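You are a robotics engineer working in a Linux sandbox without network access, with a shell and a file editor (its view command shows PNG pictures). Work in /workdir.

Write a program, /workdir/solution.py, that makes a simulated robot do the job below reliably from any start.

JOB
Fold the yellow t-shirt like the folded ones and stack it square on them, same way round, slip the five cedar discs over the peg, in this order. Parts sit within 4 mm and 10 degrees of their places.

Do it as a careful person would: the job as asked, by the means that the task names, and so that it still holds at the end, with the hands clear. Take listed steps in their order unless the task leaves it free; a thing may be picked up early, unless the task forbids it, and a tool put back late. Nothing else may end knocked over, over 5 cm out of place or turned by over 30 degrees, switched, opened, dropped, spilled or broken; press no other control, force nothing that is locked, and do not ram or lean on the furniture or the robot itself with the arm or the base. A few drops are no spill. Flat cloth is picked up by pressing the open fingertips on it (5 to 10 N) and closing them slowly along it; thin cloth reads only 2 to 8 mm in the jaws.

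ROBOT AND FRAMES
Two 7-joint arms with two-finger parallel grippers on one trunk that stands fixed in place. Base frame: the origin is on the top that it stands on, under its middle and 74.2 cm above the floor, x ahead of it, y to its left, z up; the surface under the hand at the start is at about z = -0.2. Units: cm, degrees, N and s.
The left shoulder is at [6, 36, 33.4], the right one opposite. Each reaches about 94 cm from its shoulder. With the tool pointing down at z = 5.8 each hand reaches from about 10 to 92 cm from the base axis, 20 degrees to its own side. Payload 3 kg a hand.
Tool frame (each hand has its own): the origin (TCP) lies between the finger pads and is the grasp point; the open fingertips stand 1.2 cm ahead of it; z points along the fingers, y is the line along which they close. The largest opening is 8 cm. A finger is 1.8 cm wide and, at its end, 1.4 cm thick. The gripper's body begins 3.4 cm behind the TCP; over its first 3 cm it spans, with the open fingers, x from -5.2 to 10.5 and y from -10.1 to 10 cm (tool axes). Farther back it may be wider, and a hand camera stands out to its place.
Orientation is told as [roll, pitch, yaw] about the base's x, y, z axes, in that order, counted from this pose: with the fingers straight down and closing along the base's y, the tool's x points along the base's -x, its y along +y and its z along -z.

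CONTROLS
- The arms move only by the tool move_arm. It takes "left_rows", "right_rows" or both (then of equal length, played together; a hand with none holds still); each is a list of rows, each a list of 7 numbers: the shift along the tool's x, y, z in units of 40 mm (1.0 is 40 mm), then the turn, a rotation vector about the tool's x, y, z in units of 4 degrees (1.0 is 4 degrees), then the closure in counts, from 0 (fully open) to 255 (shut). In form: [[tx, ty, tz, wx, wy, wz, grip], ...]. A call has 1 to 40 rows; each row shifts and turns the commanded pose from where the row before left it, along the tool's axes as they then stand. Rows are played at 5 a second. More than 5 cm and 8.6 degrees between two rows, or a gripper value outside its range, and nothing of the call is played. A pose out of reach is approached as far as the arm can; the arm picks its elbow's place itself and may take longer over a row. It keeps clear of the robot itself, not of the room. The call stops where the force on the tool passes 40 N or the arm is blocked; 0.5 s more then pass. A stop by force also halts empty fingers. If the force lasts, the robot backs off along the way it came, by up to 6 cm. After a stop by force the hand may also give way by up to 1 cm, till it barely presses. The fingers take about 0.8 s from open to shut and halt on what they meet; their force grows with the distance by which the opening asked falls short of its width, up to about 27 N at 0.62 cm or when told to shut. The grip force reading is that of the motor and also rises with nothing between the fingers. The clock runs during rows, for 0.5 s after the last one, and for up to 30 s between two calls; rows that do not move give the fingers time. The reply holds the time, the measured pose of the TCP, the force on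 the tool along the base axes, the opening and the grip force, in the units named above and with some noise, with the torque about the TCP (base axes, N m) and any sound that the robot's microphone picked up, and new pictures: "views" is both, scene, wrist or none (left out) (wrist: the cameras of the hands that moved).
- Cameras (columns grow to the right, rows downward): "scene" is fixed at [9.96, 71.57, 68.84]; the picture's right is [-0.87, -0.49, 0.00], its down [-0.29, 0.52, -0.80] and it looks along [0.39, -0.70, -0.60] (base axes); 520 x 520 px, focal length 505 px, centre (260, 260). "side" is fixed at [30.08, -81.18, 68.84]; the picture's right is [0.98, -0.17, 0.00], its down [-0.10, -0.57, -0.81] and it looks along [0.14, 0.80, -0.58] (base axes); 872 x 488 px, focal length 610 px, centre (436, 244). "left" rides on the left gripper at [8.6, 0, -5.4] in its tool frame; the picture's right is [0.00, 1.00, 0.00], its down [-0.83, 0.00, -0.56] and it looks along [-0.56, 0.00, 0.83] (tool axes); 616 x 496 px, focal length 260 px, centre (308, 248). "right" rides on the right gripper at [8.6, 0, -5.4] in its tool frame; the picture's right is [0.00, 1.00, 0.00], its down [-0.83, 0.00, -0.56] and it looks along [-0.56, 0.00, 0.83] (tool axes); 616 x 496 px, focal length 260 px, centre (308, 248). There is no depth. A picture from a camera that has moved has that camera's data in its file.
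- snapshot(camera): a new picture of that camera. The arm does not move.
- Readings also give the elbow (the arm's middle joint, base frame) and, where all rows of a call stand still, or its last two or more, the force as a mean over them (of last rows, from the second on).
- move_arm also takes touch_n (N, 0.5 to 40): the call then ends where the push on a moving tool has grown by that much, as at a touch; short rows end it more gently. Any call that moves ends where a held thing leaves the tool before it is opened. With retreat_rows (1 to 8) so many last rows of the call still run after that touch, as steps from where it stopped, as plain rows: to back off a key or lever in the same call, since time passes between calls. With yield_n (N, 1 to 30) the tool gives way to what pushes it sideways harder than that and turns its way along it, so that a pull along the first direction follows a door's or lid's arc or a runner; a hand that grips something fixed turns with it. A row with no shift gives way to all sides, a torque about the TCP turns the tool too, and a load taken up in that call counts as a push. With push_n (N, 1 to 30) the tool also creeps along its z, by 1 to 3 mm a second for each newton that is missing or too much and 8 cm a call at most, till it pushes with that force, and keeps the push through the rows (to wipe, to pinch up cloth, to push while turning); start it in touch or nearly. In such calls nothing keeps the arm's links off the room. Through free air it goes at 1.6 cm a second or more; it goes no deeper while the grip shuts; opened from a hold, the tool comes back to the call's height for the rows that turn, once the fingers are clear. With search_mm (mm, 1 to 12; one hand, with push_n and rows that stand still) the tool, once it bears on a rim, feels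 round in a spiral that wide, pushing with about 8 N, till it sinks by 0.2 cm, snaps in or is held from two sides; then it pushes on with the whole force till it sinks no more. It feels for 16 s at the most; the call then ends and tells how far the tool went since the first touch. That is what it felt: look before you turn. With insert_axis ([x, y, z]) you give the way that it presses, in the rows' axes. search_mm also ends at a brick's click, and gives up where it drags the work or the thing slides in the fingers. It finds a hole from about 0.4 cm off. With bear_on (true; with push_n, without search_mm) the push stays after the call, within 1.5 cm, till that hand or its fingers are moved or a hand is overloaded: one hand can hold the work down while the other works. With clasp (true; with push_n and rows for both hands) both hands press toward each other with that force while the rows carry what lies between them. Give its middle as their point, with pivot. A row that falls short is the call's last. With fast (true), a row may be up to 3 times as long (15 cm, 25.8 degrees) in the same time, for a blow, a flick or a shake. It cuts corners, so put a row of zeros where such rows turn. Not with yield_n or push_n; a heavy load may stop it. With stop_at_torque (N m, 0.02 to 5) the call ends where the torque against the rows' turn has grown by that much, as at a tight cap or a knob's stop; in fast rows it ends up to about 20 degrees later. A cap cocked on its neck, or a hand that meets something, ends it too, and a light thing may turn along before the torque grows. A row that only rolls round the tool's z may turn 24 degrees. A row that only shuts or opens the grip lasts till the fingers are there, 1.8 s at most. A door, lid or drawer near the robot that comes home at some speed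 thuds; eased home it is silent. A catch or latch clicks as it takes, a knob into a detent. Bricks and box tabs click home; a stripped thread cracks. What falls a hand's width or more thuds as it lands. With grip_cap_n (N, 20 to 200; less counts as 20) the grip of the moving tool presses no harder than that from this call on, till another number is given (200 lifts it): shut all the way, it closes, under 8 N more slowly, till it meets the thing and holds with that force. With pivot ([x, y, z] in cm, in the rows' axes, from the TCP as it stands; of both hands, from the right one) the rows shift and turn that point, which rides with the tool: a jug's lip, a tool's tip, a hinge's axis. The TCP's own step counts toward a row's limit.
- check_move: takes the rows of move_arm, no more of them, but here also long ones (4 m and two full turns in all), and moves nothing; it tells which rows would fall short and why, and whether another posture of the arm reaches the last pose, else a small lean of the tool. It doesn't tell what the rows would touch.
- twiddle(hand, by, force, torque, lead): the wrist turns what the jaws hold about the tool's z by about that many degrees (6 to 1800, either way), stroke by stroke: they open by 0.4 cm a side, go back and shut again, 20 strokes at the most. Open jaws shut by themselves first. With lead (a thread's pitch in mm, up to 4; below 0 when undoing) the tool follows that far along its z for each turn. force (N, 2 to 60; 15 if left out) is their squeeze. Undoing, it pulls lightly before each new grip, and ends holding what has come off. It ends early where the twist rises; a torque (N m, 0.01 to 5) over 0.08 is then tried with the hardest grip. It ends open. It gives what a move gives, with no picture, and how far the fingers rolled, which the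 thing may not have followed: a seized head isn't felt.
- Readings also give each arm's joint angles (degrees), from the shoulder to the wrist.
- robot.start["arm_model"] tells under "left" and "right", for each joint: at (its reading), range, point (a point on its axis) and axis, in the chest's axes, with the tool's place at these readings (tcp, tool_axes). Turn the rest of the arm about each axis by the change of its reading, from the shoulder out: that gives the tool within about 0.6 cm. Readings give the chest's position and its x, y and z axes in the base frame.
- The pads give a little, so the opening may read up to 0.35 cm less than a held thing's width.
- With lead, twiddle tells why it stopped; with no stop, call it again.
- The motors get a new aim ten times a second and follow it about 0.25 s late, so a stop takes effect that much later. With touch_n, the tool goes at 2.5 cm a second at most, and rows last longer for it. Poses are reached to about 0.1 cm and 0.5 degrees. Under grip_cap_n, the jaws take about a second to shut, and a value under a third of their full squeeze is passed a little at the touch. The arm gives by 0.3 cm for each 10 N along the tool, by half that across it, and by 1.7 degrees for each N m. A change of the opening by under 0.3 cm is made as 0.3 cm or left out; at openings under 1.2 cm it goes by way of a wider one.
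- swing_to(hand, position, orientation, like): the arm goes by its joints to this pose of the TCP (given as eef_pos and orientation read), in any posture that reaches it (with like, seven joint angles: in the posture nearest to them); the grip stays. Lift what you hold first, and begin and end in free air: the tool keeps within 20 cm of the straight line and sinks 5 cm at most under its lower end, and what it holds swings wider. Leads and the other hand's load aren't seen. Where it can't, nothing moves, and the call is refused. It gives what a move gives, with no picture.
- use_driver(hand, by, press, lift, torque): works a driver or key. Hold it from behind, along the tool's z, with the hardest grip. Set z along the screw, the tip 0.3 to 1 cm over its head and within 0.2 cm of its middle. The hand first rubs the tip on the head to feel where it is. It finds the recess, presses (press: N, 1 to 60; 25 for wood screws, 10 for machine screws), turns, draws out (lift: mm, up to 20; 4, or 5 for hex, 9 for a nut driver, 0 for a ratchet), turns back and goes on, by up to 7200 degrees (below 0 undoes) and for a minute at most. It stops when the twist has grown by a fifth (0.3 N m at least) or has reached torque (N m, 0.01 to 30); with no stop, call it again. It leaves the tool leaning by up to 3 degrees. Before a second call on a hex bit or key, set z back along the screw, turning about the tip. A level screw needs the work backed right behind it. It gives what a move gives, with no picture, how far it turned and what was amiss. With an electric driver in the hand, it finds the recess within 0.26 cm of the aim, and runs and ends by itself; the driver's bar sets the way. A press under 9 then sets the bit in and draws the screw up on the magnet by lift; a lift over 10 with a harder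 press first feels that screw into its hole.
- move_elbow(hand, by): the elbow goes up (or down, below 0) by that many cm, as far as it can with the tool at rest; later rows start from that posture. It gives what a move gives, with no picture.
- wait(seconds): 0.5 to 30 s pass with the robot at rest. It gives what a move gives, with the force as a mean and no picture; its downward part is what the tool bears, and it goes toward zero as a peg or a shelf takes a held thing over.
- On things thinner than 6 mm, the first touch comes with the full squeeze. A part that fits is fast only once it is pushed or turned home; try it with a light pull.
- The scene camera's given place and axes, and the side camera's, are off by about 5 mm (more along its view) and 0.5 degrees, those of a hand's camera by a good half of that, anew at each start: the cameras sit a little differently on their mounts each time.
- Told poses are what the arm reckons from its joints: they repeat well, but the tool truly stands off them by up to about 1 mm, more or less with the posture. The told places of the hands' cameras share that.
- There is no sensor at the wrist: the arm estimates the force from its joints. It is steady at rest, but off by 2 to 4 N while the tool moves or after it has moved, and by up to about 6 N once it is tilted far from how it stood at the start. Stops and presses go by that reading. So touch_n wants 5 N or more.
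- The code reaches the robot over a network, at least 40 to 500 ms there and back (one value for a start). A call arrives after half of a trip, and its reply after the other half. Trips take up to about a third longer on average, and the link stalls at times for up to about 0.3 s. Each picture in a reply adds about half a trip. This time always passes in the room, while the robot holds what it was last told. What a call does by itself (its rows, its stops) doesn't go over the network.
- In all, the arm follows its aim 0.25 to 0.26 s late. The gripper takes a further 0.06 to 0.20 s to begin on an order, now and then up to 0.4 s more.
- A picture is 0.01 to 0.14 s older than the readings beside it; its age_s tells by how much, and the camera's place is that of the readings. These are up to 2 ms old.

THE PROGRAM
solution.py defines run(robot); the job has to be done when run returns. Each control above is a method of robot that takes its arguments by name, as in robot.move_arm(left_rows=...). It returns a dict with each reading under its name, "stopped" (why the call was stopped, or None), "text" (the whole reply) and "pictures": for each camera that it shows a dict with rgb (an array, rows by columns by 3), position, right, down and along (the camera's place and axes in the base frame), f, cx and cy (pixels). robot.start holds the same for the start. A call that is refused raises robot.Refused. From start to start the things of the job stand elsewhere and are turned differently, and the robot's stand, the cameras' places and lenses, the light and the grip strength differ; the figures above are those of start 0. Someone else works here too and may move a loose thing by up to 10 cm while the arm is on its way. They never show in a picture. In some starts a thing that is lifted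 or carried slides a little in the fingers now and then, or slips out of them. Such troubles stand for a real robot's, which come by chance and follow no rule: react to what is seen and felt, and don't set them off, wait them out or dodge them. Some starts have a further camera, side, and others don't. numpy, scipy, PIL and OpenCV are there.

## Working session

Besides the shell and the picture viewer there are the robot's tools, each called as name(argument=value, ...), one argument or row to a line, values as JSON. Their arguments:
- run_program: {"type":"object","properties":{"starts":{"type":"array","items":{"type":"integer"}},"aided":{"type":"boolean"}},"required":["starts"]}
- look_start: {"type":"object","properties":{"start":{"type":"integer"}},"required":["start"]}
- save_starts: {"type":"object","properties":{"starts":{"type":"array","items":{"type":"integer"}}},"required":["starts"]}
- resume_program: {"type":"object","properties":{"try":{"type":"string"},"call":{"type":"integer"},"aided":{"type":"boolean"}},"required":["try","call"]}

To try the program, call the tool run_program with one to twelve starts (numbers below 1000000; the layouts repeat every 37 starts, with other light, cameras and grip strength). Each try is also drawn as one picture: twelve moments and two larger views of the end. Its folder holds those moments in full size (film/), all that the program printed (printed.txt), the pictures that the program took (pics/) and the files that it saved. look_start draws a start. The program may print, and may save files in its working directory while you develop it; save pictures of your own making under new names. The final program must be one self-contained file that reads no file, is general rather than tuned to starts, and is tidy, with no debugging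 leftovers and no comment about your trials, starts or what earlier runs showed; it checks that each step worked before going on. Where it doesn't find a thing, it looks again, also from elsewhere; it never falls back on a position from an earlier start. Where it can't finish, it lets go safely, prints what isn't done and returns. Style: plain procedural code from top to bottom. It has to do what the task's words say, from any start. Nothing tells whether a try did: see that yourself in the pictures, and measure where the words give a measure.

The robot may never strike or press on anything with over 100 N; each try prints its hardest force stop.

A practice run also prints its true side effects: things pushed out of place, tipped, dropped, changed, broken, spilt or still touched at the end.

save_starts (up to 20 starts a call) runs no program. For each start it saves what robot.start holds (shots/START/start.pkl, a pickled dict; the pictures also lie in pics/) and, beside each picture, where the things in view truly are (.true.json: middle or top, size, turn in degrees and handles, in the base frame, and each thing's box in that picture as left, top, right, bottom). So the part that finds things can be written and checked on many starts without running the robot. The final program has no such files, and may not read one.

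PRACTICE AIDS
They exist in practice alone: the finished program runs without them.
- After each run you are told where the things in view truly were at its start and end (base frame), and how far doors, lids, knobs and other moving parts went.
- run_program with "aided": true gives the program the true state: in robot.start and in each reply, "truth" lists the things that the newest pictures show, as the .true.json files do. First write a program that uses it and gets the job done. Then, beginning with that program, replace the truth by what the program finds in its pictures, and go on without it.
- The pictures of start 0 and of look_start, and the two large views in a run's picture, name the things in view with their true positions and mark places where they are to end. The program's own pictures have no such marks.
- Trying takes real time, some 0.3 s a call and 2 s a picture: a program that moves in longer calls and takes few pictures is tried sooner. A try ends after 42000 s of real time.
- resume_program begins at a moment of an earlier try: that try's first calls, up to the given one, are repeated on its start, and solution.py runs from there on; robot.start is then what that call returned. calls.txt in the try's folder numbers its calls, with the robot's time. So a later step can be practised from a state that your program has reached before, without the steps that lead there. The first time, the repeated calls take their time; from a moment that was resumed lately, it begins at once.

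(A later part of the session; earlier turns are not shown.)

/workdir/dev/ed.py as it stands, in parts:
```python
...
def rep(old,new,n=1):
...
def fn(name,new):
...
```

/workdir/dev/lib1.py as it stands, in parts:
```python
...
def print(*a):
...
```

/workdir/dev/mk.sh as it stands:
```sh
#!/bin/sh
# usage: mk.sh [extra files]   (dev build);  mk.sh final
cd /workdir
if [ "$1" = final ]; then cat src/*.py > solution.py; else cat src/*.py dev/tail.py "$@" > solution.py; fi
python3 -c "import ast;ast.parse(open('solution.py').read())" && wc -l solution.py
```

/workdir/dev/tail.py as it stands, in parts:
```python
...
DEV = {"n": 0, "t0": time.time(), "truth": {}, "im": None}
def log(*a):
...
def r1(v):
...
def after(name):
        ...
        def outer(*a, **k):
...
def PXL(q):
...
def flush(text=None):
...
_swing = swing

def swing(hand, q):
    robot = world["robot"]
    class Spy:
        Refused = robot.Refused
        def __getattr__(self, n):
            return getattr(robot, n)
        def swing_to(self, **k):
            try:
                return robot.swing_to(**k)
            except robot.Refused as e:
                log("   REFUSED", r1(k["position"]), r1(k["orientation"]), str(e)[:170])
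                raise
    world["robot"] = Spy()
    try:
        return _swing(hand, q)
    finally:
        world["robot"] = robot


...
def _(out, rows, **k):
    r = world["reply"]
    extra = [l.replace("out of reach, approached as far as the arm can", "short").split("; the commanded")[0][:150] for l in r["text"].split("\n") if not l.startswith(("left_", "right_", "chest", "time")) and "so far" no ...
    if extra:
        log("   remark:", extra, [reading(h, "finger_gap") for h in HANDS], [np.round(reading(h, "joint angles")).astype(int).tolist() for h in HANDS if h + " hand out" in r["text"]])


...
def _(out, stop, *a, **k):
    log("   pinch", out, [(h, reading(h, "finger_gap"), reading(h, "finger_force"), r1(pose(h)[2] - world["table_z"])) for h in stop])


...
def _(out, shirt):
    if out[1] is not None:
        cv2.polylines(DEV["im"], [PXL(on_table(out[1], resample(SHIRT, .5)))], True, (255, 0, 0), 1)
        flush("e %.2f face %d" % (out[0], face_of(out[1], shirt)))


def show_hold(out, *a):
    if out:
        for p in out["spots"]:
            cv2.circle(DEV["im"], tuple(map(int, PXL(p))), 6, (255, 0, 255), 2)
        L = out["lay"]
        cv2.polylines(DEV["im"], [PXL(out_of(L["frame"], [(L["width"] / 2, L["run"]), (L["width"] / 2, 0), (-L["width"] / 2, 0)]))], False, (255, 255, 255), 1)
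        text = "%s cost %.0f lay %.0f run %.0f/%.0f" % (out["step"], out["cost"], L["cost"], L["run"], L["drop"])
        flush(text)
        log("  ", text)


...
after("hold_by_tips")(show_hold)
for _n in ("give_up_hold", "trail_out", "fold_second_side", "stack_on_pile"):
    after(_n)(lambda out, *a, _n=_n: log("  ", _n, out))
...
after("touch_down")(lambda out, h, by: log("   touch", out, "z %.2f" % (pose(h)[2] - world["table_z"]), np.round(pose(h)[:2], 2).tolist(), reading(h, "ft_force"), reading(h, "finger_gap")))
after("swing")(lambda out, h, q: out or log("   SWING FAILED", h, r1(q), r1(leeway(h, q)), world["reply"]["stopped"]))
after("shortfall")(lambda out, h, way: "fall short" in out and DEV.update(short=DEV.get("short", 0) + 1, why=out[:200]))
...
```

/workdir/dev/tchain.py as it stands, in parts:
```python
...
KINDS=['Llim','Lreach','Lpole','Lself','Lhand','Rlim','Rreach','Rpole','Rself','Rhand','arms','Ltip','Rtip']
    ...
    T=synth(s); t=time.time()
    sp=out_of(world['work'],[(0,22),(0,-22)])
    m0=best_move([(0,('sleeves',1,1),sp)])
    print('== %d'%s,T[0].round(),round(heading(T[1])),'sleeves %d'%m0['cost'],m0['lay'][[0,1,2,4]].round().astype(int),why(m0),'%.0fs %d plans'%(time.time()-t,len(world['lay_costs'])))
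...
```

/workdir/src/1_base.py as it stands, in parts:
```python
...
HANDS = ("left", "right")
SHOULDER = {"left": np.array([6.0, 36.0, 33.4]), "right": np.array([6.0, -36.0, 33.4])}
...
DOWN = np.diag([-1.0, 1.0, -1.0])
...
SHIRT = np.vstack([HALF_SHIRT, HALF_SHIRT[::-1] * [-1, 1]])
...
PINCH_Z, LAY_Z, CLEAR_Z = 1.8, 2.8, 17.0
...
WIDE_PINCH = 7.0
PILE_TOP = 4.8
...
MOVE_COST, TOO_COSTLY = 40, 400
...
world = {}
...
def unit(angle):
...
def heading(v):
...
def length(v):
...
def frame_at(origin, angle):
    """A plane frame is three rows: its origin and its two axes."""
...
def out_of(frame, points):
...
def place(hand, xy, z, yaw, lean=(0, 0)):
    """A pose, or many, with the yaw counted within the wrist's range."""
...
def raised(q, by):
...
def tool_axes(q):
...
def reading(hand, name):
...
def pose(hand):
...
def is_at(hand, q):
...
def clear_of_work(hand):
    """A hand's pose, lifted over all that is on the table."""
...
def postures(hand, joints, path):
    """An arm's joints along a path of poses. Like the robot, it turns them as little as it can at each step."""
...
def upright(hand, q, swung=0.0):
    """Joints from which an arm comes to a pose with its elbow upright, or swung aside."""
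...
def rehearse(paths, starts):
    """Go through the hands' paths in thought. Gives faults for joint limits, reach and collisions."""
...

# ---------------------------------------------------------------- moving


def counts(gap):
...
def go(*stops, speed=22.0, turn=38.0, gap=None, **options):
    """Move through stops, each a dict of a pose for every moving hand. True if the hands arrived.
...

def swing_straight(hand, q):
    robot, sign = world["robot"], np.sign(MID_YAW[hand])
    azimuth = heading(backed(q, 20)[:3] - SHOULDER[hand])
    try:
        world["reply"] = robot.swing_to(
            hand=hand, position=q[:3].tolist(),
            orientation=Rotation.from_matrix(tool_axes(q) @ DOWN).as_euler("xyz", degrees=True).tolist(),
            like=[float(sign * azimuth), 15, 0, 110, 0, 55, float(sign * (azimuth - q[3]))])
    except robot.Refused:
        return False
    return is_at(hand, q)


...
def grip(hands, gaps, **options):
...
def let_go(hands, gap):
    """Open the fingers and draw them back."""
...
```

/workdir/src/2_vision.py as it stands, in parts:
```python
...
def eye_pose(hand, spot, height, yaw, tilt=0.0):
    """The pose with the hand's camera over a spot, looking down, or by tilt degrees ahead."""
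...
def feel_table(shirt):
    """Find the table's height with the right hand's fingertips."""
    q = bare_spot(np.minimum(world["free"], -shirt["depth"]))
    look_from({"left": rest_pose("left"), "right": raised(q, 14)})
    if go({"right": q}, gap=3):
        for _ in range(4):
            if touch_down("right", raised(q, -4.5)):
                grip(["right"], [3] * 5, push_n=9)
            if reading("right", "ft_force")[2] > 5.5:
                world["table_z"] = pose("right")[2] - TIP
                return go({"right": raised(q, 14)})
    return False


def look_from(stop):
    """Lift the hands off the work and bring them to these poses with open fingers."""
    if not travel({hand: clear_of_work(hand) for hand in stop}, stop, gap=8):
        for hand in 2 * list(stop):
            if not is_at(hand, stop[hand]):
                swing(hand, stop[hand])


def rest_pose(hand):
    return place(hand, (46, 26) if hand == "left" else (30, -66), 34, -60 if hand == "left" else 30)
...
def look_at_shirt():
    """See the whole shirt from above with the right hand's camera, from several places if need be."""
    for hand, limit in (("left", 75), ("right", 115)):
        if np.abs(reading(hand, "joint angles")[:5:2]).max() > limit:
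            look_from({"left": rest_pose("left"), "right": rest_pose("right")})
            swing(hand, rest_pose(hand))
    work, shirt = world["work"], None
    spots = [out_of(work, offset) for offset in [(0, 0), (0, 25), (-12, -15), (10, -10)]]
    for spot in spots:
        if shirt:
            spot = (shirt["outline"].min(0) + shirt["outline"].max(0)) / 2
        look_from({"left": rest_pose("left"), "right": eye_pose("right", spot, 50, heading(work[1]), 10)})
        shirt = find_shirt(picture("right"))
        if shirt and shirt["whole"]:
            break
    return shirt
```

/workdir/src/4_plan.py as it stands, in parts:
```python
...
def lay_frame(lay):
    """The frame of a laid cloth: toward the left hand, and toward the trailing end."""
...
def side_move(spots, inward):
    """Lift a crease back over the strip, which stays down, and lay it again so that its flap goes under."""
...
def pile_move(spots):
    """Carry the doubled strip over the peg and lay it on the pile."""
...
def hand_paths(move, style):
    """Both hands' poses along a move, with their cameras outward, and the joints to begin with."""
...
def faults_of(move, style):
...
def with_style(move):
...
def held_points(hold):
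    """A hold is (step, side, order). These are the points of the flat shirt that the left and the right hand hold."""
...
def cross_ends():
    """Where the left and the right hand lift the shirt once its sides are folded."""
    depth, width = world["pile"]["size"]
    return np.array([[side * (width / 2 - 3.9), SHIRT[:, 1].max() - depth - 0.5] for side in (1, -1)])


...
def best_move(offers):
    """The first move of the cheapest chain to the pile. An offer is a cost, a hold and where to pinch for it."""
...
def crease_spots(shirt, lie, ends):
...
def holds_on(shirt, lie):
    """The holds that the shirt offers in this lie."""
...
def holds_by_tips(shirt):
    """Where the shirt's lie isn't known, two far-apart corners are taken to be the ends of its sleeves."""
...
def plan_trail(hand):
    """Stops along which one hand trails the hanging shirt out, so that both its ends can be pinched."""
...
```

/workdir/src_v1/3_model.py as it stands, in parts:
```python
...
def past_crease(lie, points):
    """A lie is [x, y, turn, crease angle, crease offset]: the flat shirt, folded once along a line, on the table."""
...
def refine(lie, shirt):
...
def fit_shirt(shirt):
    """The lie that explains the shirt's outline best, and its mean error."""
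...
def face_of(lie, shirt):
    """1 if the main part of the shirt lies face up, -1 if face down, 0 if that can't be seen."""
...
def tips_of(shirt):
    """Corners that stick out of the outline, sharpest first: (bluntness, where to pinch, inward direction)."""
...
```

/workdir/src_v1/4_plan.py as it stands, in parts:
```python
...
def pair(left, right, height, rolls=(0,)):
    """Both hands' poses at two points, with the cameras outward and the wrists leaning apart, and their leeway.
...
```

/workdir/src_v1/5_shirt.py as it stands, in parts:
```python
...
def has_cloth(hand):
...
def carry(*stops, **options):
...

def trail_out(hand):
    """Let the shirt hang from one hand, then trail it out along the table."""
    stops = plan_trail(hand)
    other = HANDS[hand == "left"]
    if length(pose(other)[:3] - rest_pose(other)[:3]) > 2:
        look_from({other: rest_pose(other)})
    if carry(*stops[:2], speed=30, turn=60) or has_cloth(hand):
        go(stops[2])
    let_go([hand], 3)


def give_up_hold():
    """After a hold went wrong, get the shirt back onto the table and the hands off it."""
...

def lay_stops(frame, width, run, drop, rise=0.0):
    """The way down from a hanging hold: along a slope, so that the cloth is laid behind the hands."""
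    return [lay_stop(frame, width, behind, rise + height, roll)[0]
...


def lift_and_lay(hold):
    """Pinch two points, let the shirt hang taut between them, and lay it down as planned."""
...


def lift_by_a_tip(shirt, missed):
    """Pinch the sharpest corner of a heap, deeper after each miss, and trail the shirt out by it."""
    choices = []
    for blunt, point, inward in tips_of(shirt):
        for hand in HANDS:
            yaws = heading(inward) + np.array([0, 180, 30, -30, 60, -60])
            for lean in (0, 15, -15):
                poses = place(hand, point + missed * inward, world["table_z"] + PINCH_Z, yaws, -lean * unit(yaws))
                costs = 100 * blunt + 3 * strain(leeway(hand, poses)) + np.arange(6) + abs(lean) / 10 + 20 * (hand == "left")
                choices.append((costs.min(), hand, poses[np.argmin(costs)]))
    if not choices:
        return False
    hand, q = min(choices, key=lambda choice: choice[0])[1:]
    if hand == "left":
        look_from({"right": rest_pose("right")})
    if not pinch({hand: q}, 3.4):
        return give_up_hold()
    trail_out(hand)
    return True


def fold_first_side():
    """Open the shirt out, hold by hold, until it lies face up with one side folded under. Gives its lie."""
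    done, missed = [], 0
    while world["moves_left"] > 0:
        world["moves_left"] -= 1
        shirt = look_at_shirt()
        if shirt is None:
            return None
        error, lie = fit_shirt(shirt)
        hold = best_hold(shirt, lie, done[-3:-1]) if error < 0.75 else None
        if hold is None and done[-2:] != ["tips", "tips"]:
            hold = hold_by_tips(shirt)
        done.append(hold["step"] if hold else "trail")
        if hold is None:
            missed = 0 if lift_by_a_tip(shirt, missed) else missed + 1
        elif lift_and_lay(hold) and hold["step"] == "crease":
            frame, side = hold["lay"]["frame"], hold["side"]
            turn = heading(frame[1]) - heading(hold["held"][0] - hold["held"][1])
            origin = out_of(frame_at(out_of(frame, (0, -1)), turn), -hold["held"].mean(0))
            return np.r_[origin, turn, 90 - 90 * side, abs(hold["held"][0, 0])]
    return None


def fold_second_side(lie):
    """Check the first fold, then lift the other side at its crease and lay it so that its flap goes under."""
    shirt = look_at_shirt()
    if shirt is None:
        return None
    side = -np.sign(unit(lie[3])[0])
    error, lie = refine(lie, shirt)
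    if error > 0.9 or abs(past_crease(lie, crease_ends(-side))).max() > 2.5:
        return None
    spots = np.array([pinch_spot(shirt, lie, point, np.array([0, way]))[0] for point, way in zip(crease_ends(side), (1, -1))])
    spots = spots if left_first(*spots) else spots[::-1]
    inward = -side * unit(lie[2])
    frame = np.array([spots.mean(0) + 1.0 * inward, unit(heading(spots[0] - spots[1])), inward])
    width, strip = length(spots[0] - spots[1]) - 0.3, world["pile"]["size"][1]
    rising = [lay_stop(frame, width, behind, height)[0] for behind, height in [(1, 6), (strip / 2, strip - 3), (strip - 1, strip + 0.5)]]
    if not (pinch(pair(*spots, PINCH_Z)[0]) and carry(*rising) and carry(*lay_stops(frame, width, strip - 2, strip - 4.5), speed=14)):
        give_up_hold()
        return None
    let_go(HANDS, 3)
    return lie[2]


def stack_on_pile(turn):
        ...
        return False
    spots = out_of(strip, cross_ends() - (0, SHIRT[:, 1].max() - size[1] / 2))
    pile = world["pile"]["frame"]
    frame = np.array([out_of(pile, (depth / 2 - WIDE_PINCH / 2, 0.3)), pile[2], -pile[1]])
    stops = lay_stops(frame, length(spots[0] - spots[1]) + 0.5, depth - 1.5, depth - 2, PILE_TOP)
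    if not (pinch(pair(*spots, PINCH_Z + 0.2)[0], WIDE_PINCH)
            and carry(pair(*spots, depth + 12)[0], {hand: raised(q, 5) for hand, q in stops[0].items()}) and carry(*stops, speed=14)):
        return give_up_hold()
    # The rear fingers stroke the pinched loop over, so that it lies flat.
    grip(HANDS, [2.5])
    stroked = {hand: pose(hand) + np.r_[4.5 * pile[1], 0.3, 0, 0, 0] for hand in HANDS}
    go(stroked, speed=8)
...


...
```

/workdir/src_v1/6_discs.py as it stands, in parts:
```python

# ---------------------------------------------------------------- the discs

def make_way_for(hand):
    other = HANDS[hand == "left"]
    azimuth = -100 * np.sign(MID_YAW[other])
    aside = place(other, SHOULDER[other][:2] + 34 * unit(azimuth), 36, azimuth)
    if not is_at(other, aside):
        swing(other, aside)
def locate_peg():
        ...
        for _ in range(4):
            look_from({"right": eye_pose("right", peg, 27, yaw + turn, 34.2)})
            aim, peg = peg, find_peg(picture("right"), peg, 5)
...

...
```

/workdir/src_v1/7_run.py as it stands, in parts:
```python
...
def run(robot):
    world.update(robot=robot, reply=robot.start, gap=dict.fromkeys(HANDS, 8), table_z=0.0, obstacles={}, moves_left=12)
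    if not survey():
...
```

```bash
cd /workdir && python3 - <<'EOF'
import sys; sys.path.insert(0,'dev')
from ed import *
fn("travel","")
fn("swing_straight",'''
def swing_straight(hand, q, joints):
    robot = world["robot"]
    try:
        world["reply"] = robot.swing_to(
            hand=hand, position=q[:3].tolist(), like=postures(hand, joints, q[None])[0].tolist(),
            orientation=Rotation.from_matrix(tool_axes(q) @ DOWN).as_euler("xyz", degrees=True).tolist())
    except robot.Refused:
        return False
    return is_at(hand, q)
''')
fn("swing",'''
def swing(hand, q, swung=0.0):
    """Lift a hand and bring it to a pose by the arm's joints, with the elbow upright or swung aside. True if it arrived.

    Where the direct way is barred, the hand is turned farther out, where it has more room."""
    if not is_at(hand, clear_of_work(hand)):
        go({hand: clear_of_work(hand)})
    if swing_straight(hand, q, swung):
        return True
    roomy = place(hand, (44, 0.7 * SHOULDER[hand][1]), 30, q[3], q[4:])
    go({hand: np.r_[0.75 * pose(hand)[:3] + 0.25 * roomy[:3], pose(hand)[3:]]})
    return swing_straight(hand, roomy, swung) and (swing_straight(hand, q, swung) or go({hand: q}, speed=15))
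''')
rep("def swing_straight(hand, q, joints):","def swing_straight(hand, q, swung):")
rep("like=postures(hand, joints, q[None])[0].tolist()","like=postures(hand, upright(hand, q, swung), q[None])[0].tolist()")
fn("look_from",'''
def look_from(stop):
    """Lift the hands off the work and bring them to these poses with open fingers."""
    if not all(world["gap"][hand] == 8 and is_at(hand, clear_of_work(hand)) for hand in stop):
        go({hand: clear_of_work(hand) for hand in stop}, gap=8)
    for hand in 2 * list(stop):
        if not is_at(hand, stop[hand]):
            swing(hand, stop[hand])
''')
rep('''            look_from({"right": eye_pose("right", peg, 27, yaw + turn, 34.2)})''','''            go({"right": eye_pose("right", peg, 27, yaw + turn, 34.2)}, gap=8)''')
rep('''    for hand, limit in (("left", 75), ("right", 115)):
        if np.abs(reading(hand, "joint angles")[:5:2]).max() > limit:
            look_from({"left": rest_pose("left"), "right": rest_pose("right")})
            swing(hand, rest_pose(hand))
''','')
rep('''# ---------------------------------------------------------------- the discs

''','''# ---------------------------------------------------------------- the discs

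def strain(room):
    return 1.4 * np.maximum(0, 2.5 - room) ** 2


''')
rep('''# ---------------------------------------------------------------- moving

''','''# ---------------------------------------------------------------- moving
''')
rep('obstacles={}, moves_left=12)','obstacles={}, lay_costs={}, moves_left=30)')
fn("pinch",'''
def pinch(stop, opening):
    """Press the open fingertips on the cloth and close them slowly. True if every hand has cloth."""
    if not go({hand: raised(q, 3) for hand, q in stop.items()}, speed=18, gap=opening):
        return False
    go({hand: raised(q, length(q[4:]) / 80 - 0.35) for hand, q in stop.items()}, speed=2.4, touch_n=9)
    closing = np.linspace(opening, 0, int(opening / 0.75) + 1)
    grip(stop, [opening] * 2 + list(closing) + [0], push_n=6.5)
    if min(reading(hand, "finger_force") for hand in stop) < 15:
        grip(stop, [0] * 3)
    return all(map(has_cloth, stop))


def stops_of(move):
    """The stops of a move: from over its pinch, by way of the pinch, which is the third, to its end."""
    return [dict(zip(HANDS, poses)) for poses in zip(*hand_paths(move, move["style"])[0].values())]


def take_hold(move, opening=3.0):
    """Bring the arms over a move's pinch in the rehearsed postures, and pinch. True if both hands have cloth."""
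    above, _, stop = stops_of(move)[:3]
    for hand, swung in 2 * [("right", move["style"][6]), ("left", move["style"][0])]:
        if not is_at(hand, above[hand]):
            swing(hand, above[hand], swung)
    return all(is_at(hand, above[hand]) for hand in HANDS) and pinch(stop, opening)
''')
fn("trail_out",'''
def trail_out(hand):
    """Let the shirt hang from one hand, then trail it out along the table."""
    other = HANDS[hand == "left"]
    look_from({other: rest_pose(other)})
    stops = plan_trail(hand)
    if carry(*stops[:2], speed=30, turn=60) or has_cloth(hand):
        go(stops[2])
    let_go([hand], 3)
''')
fn("lay_stops","")
fn("lift_and_lay",'''
def lift_and_lay(move):
    """Pinch two points, let the shirt hang taut between them, and lay it down as planned."""
    lay, top = move["lay"], np.argmax(move["profile"][:, 0] >= 1)
    widest = lay[3] + 4.5
    lay[3] = np.clip(move["start"][3] - 1.5, 0 if move["hold"][0] == "sleeves" else lay[3] - 4, lay[3] + 1)
    if not (take_hold(move) and carry(*stops_of(move)[3:top + 1], speed=28, turn=55)):
        return give_up_hold()
    spread = np.r_[(widest - lay[3]) / 2 * unit(lay[2]), 0, 0, 0, 0]
    go({"left": pose("left") + spread, "right": pose("right") - spread}, speed=1.6, touch_n=5)
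    lay[3] = length(pose("left")[:2] - pose("right")[:2]) - 0.8
    if not (all(map(has_cloth, HANDS)) and carry(*stops_of(move)[top + 1:])):
        return give_up_hold()
    let_go(HANDS, 3)
    return True
''')
fn("lift_by_a_tip",'''
def lift_by_a_tip(shirt, missed):
    """Pinch the sharpest corner of a heap, deeper after each miss, and trail the shirt out by it."""
    turn, lean = (g.ravel() for g in np.meshgrid((0, 180, 30, -30, 60, -60), (0, 15, -15)))
    choices = []
    for (blunt, point, inward), hand in itertools.product(tips_of(shirt), HANDS):
        yaw = heading(inward) + turn
        poses = place(hand, point + missed * inward, world["table_z"] + PINCH_Z, yaw, -lean[:, None] * unit(yaw))
        paths = np.linspace(raised(poses, CLEAR_Z), poses, 3, axis=1)
        costs = length(rehearse({hand: paths}, {hand: upright(hand, paths[:, 0])})) ** 2 + abs(turn) % 170 / 12 + abs(lean) / 10
        choices.append((costs.min() + 100 * blunt + 20 * (hand == "left"), hand, poses[np.argmin(costs)]))
    if not choices:
        return False
    hand, q = min(choices, key=lambda choice: choice[0])[1:]
    if hand == "left":
        look_from({"right": rest_pose("right")})
    if not (swing(hand, raised(q, CLEAR_Z)) and pinch({hand: q}, 3.4)):
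        return give_up_hold()
    trail_out(hand)
    return True
''')
fn("fold_first_side",'''
def fold_first_side():
    """Open the shirt out, hold by hold, until it lies face up with one side folded under. Gives its lie."""
    done, missed = [], 0
    while world["moves_left"] > 0:
        world["moves_left"] -= 1
        shirt = look_at_shirt()
        if shirt is None:
            return None
        error, lie = fit_shirt(shirt)
        offers = holds_on(shirt, lie) if error < 0.75 else []
        move = best_move([(cost + MOVE_COST * done[-4:-1].count(hold[0]), hold, spots) for cost, hold, spots in offers])
        if move is None and done[-2:] != ["sleeves", "sleeves"]:
            move = best_move(holds_by_tips(shirt))
        done.append(move["hold"][0] if move else "trail")
        if move is None:
            missed = 0 if lift_by_a_tip(shirt, missed) else missed + 1
        elif lift_and_lay(move) and done[-1] == "crease":
            held = held_points(move["hold"])
            turn = move["lay"][2] - heading(held[0] - held[1])
            origin = out_of(frame_at(out_of(lay_frame(move["lay"]), (0, -1)), turn), -held.mean(0))
            return np.r_[origin, turn, 90 - 90 * move["hold"][1], abs(held[0, 0])]
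    return None
''')
fn("fold_second_side",'''
def fold_second_side(lie):
    """Check the first fold, then lift the other side at its crease and lay it so that its flap goes under."""
    shirt = look_at_shirt()
    if shirt is None:
        return None
    side = -np.sign(unit(lie[3])[0])
    error, lie = refine(lie, shirt)
    ends = held_points(("crease", side, 1))
    narrow = past_crease(lie, ends * (-1, 1)) + 0.55
    if error > 0.9 or abs(narrow).max() > 2.5:
        return None
    spots = crease_spots(shirt, lie, ends + np.outer(narrow, (0.7 * side, 0)))[:, :2]
    move = min([with_style(side_move(spots[::order], -side * unit(lie[2]))) for order in (1, -1)], key=lambda plan: plan["cost"])
    if not (take_hold(move) and carry(*stops_of(move)[3:], speed=16)):
        give_up_hold()
        return None
    let_go(HANDS, 3)
    return lie[2]
''')
rep('''    spots = out_of(strip, cross_ends() - (0, SHIRT[:, 1].max() - size[1] / 2))
    pile = world["pile"]["frame"]
    frame = np.array([out_of(pile, (depth / 2 - WIDE_PINCH / 2, 0.3)), pile[2], -pile[1]])
    stops = lay_stops(frame, length(spots[0] - spots[1]) + 0.5, depth - 1.5, depth - 2, PILE_TOP)
    if not (pinch(pair(*spots, PINCH_Z + 0.2)[0], WIDE_PINCH)
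            and carry(pair(*spots, depth + 12)[0], {hand: raised(q, 5) for hand, q in stops[0].items()}) and carry(*stops, speed=14)):
''','''    move = with_style(pile_move(out_of(strip, cross_ends() - (0, SHIRT[:, 1].max() - size[1] / 2))))
    stops = stops_of(move)
    if not (take_hold(move, WIDE_PINCH) and carry(*stops[3:-6]) and carry(*stops[-6:], speed=14)):
''')
rep('''    depth, width = world["pile"]["size"]
    if abs(size[0] - width) > 4''','''    if abs(size[0] - world["pile"]["size"][1]) > 4''')
rep("4.5 * pile[1], 0.3","4.5 * world[\"pile\"][\"frame\"][1], 0.3")
EOF
grep -n "" runs/022*start432*/log.txt | sed -n 1,60p | cut -c1-220
```

```text
1:[  2.2    4]    find_peg [31.47, 17.55, 9.6]
2:[  2.2    4] look o01 area 299 whole (0.21, 9.2)
3:[ 10.0   10]    touch True z 0.35 [38.98, -7.0] [0.2, -0.6, 0.7] 3.02
4:[ 15.7   16] survey True z -0.86 [50.2, 17.8] 3.5 [21.9, 18.4] work [49.0, -24.7] 2.5 {'centre': [50.0, 17.9, 3.0], 'yaw': 93.0} [-0.9, 8.7]
5:[ 18.5   20] look o02 area 313 whole (0.21, 10.1)
6:[ 28.1  114]    pinch True [('right', 0.32, 16.4, 1.4)]
7:[ 38.1  292]    trail_out None
8:[ 40.8  295] look o03 area 508 whole (0.35, 6.6)
9:[ 40.8  296]    tips cost -11 lay 0 run 32/29
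10:[ 49.5  365]    pinch True [('left', 0.32, 26.7, 1.5), ('right', 0.31, 27.1, 1.3)]
11:[ 56.6  492]    stretched to 48.2 of 52.4 [[-0.3, -4.1, 1.1], [-0.7, 2.9, -0.6]]
12:[ 65.5  589] look o04 area 985 whole (0.66, 3.6)
13:[ 65.5  591]    diagonal cost 90 lay 0 run 32/29
14:[ 77.1  657]    pinch True [('left', 0.34, 27.4, 1.5), ('right', 0.34, 22.0, 1.4)]
15:[ 84.2  774]    stretched to 52.4 of 52.5 [[-0.2, -2.0, 0.1], [-1.0, 1.3, -1.6]]
16:[ 91.4  864] look o05 area 1038 whole (0.71, 1.8)
17:[ 91.4  865]    edge cost 46 lay 0 run 41/38
18:[108.2 1047]    pinch True [('left', 0.22, 26.5, 1.5), ('right', 0.68, 2.9, 1.4)]
19:[114.4 1132]    stretched to 39.7 of 39.8 [[0.5, -4.4, -1.0], [-0.8, 2.2, -1.3]]
20:[123.0 1209] look o06 area 1346 whole (0.9, 1.9)
21:[123.0 1211]    crease cost 0 lay 0 run 36/33
22:[133.2 1258]    pinch True [('left', 0.34, 23.3, 1.6), ('right', 0.34, 26.8, 1.6)]
23:[138.3 1311]    stretched to 39.0 of 39.1 [[-0.3, -1.5, -2.0], [-2.1, 0.1, -0.9]]
24:[154.3 1371] look o07 area 1122 whole (0.76, 2.4)
25:[163.2 1411]    pinch True [('left', 0.36, 27.2, 1.6), ('right', 0.32, 27.2, 1.5)]
26:[170.5 1475]    fold_second_side 40.100143988475885
27:[174.7 1480] look o08 area 746 whole (0.51, 2.5)
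28:[183.3 1542]    pinch True [('left', 0.74, 21.1, 1.8), ('right', 0.77, 23.0, 1.9)]
29:[196.2 1826]    stack_on_pile True
30:[199.6 1830] look o09 area 419 whole (0.28, 8.7)
31:[199.6 1830] FINAL fault 1.6 at [-0.4, 0.4] 3.0 size [23.3, 20.5] fill 0.88 {'top_z': 7.8} [[-8.0, -3.0], [-7.4, 7.1], [-5.3, -5.0], [-3.5, 2.1], [-11.1, 0.8]]
32:[208.9 1841]    find_peg [31.4, 17.42, 8.74]
33:[211.5 1845]    find_peg [31.6, 17.53, 8.74]
34:[217.3 1850]    find_peg [31.43, 17.63, 8.74]
35:[217.3 1850] locate_peg True [31.52, 17.58, 8.74] {'centre': [45.9, 18.2, 3.9], 'yaw': 92.0, 'foot_top_z': [-0.9, 8.7]}
36:[223.9 1856]    find_peg [31.4, 17.43, 8.74]
37:[223.9 1856]    discs [[22.2, 24.7], [22.7, 11.7], [23.0, 5.1], [22.1, -1.7], [19.2, 17.9]] err [0.3, 0.2, 0.1, 0.2, 0.2]
38:[223.9 1856] plan_grasp ('right', [22.2, -1.6, 0.7, 42.0, 0.0, 0.0], 8.3)  
39:[227.8 1860]    discs [[22.0, -1.8], [22.9, 4.9], [22.6, 11.5], [19.0, 17.4]] err [0.2, 0.3, 0.3, 0.7]
40:[233.3 1868]    touch True z 1.98 [21.99, -1.85] [-1.8, 0.4, 0.3] 5.6
41:[234.0 1870]    lower 0.88 5.6 [22.0, -1.9, 1.2, 41.9, 0.0, 0.1]  
42:[244.5 1889]    touch True z 1.28 [38.99, -6.94] [-0.3, 0.4, 0.2] 3.49
43:[247.4 1892]    fetch_disc True [7.99, 5.6]
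44:[252.4 1897]    discs [[39.3, -6.9], [22.1, 12.4], [22.4, 5.6], [21.4, 25.9]] err [0.2, 0.8, 0.6, 1.1]
45:[257.6 1901]    touch False z 1.40 [39.3, -6.88] [-1.6, -1.6, -0.7] 6.5
46:[257.6 1901]    lower 0.20 6.5 [39.3, -6.9, 0.5, 131.5, 0.1, -0.2]  
47:[262.7 1907]    grip_centred True [7.99, 3.47]
48:[268.1 1919]    touch True z 10.80 [31.58, 17.59] [-0.8, 1.1, 0.3] 3.47
49:[272.1 1928]    touch False z 9.85 [31.55, 17.6] [-1.7, 1.7, -0.5] 3.47
50:[275.7 1936]    touch False z 6.82 [31.55, 17.56] [-0.9, -0.9, -1.3] 3.47
51:[277.6 1938]    slip_over_peg True [7.99, 5.58]
52:[282.7 1943]    find_peg [31.44, 17.41, 8.74]
53:[282.7 1943]    discs [[22.3, 24.6], [22.7, 11.5], [22.9, 5.0], [19.2, 17.8], [31.5, 17.4]] err [0.4, 0.3, 0.2, 0.3, 0.3]
54:[282.7 1944] plan_grasp ('right', [23.0, 5.1, 0.7, 144.0, -0.0, 0.0], 6.9)  
55:[287.6 1948]    discs [[22.7, 11.7], [23.0, 5.2], [22.1, 24.7]] err [0.2, 0.1, 0.3]
56:[293.2 1955]    touch True z 1.98 [23.14, 5.25] [-0.7, -0.5, 1.0] 5.58
57:[294.0 1957]    lower 0.89 5.6 [23.0, 5.2, 1.2, 144.0, 0.1, 0.2]  
58:[303.2 1972]    touch True z 1.28 [38.99, -7.0] [-0.5, -0.2, -0.4] 3.55
59:[306.0 1975]    fetch_disc True [7.99, 5.63]
60:[309.2 1979]    discs [[39.1, -7.0], [22.0, 12.4], [21.4, 25.9]] err [0.2, 0.8, 1.1]
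```

```bash
cd /workdir && python3 - <<'EOF'
import re
s=open('dev/tail.py').read()
i=s.index('def show_hold'); j=s.index('for _n in ("give_up_hold"')
s=s[:i]+'''KINDS = ['Llim', 'Lreach', 'Lpole', 'Lself', 'Lhand', 'Rlim', 'Rreach', 'Rpole', 'Rself', 'Rhand', 'arms', 'Ltip', 'Rtip']


def why(m):
    f = faults_of(m, m['style'])[:-12].reshape(13, -1); r = np.where(f < .85, 3 - 2 * f, (4.75 - f) / 3)
    return ' '.join('%s%.1f@%d' % (k, x.min(), x.argmin()) for k, x in zip(KINDS, r) if x.min() < 1.3)


_take_hold = take_hold


def take_hold(m, *a):
    st, L = m["start"], m["lay"]
    for sg, c in ((1, (255, 0, 255)), (-1, (255, 128, 0))):
        cv2.circle(DEV["im"], tuple(map(int, PXL(st[:2] + sg * st[3] / 2 * unit(st[2])))), 6, c, 2)
    cv2.polylines(DEV["im"], [PXL(out_of(lay_frame(L), [(L[3] / 2, abs(L[4])), (L[3] / 2, 0), (-L[3] / 2, 0)]))], False, (255, 255, 255), 1)
    h = m.get("hold")
    text = "%s cost %.0f (%d>%d) run %.0f" % ("%s%+d%s" % (h[0], h[1], "LR"[h[2] < 0]) if h else "fold", m["cost"], st[2], L[2], L[4])
    flush(text)
    log(" MOVE", text, why(m), m["style"].round().astype(int).tolist())
    pickle.dump(m, open("m%02d.pkl" % DEV["n"], "wb"))
    return _take_hold(m, *a)


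'''+s[j:]
s=s.replace('def swing(hand, q):','def swing(hand, q, *a):').replace('return _swing(hand, q)','return _swing(hand, q, *a)').replace('lambda out, h, q: out or log("   SWING','lambda out, h, q, *a: out or log("   SWING')
s=s.replace('''r1(pose(h)[2] - world["table_z"])) for h in stop])''','''r1(pose(h)[2] - world["table_z"]), reading(h, "ft_force")[2]) for h in stop])''')
s=s.replace('''for h in HANDS if h + " hand out" in r["text"]])''','''for h in HANDS if " hand out" in r["text"] or r["stopped"] and "touch_n" not in k])''')
s=s.replace('''        flush("e %.2f face %d" % (out[0], face_of(out[1], shirt)))''','''        flush("e %.2f face %d" % (out[0], face_of(out[1], shirt)))
        log("   fit %.2f face %d" % (out[0], face_of(out[1], shirt)))''')
open('dev/tail.py','w').write(s)
s=open('dev/tchain.py').read()
s=s.replace("""    sp=out_of(world['work'],[(0,22),(0,-22)])
""","""    q=place('right',world['work'][0],1.5,20); world['reply']={'right_eef_pos':q[:3],'right_orientation':[0,0,20],'right_joint angles':postures('right',upright('right',q),q[None])[0]}
    _,hi,lo=[x['right'] for x in plan_trail('right')]; sp=np.array([lo[:2]+44*unit(lo[3]),lo[:2]]); print('trail',hi.round(),lo.round())
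""")
open('dev/tchain.py','w').write(s)
EOF
cat > dev/r6.py <<'EOF'


def thread_discs():
    return True
EOF
dev/mk.sh dev/r6.py
(timeout 560 python3 dev/tchain.py 29 9 13 > /tmp/a.txt 2>&1 &  timeout 560 python3 dev/tchain.py 24 28 32 > /tmp/b.txt 2>&1; wait); cat /tmp/a.txt /tmp/b.txt
```

```text
1636 solution.py
trail [ 18.  -0.  53. 151.   9.  -5.] [ 53. -20.   2. 151.   9.  -5.]
== 29 [53. 16.] -30 sleeves 11 [ 23 -29 119 -33]  24s 12 plans
    diag-1R 1 (82>107i) | edge-1L 7 (-21>129i) | crea+1L 22 (133>113o) Lreach0.8@2| 1 | 0  37s
    diag+1R 19 (82>61o) | edge+1L 10 (190>133o) | crea+1L 4 (129>133o) | 0 | 0  48s
trail [ 39. -22.  53.  91.   0. -10.] [ 40. -70.   2.  91.   0. -10.]
== 9 [35. -2.] -6 sleeves 0 [ 21 -45  90 -33]  37s 21 plans
    diag-1R 1 (53>86i) | edge-1R 18 (136>84o) | crea-1R 23 (88>78o) | 1 | 12 arms0.6@4 46s
    diag+1R 2 (53>86i) | edge+1R 10 (137>87i) Lhand1.0@2| crea-1R 28 (83>79o) | 3 | 15 arms0.5@4 55s
trail [ 42.  -5.  53. 100.   2. -10.] [ 50. -53.   2. 100.   2. -10.]
== 13 [34. 13.] 3 sleeves 2 [ 25 -35 105 -32]  12s 7 plans
    diag-1R 2 (69>111i) | edge-1L 2 (-17>106i) | crea+1L 5 (110>105o) | 0 | 1  21s
    diag+1R 0 (69>123i) | edge+1R 4 (174>83i) | crea-1R 25 (79>81o) | 0 | 15 arms0.5@4 34s
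trail [ 41. -29.  53.  89.  -0. -10.] [ 40. -77.   2.  89.  -0. -10.]
== 24 [48. -8.] -15 sleeves 11 [  7 -42  74 -33] Ltip0.6@13 33s 16 plans
    diag-1R 1 (37>78i) | edge-1R 16 (130>89o) | crea+1R 45 (93>70i) Llim0.8@8 Lhand0.7@14| 4 | 11 arms0.9@4 53s
    diag+1R 1 (37>80i) | edge+1R 16 (131>89i) | crea+1R 20 (85>66i) | 2 | 8 arms0.9@4 63s
trail [ 40. -22.  53.  91.   0. -10.] [ 41. -70.   2.  91.   0. -10.]
== 28 [40. -2.] -11 sleeves 1 [ 24 -39  83 -33]  38s 25 plans
    diag-1R 0 (47>91i) | edge-1R 12 (142>81o) | crea-1R 19 (85>80o) | 1 | 10 arms0.6@4 46s
    diag+1R 0 (47>90i) | edge+1R 26 (141>97i) Ltip0.6@13| crea-1R 17 (93>80o) | 1 | 9 arms0.7@4 52s
trail [ 41. -25.  53.  89.  -0. -10.] [ 40. -73.   2.  89.  -0. -10.]
== 32 [37. -3.] -2 sleeves 1 [ 25 -42  98 -33]  45s 24 plans
    diag-1R 1 (61>93i) | edge-1R 6 (144>86o) | crea-1R 23 (90>85o) | 3 | 14 arms0.5@4 55s
    diag+1R 1 (61>91i) | edge+1R 3 (142>90i) | crea-1R 26 (86>84o) | 3 | 15 arms0.5@4 64s
```

```bash
cd /workdir && cat > dev/r6.py <<'EOF'


def thread_discs():
    return True


after("survey")(lambda out: world.update(moves_left=9))
EOF
dev/mk.sh dev/r6.py
```

```text
1639 solution.py
```

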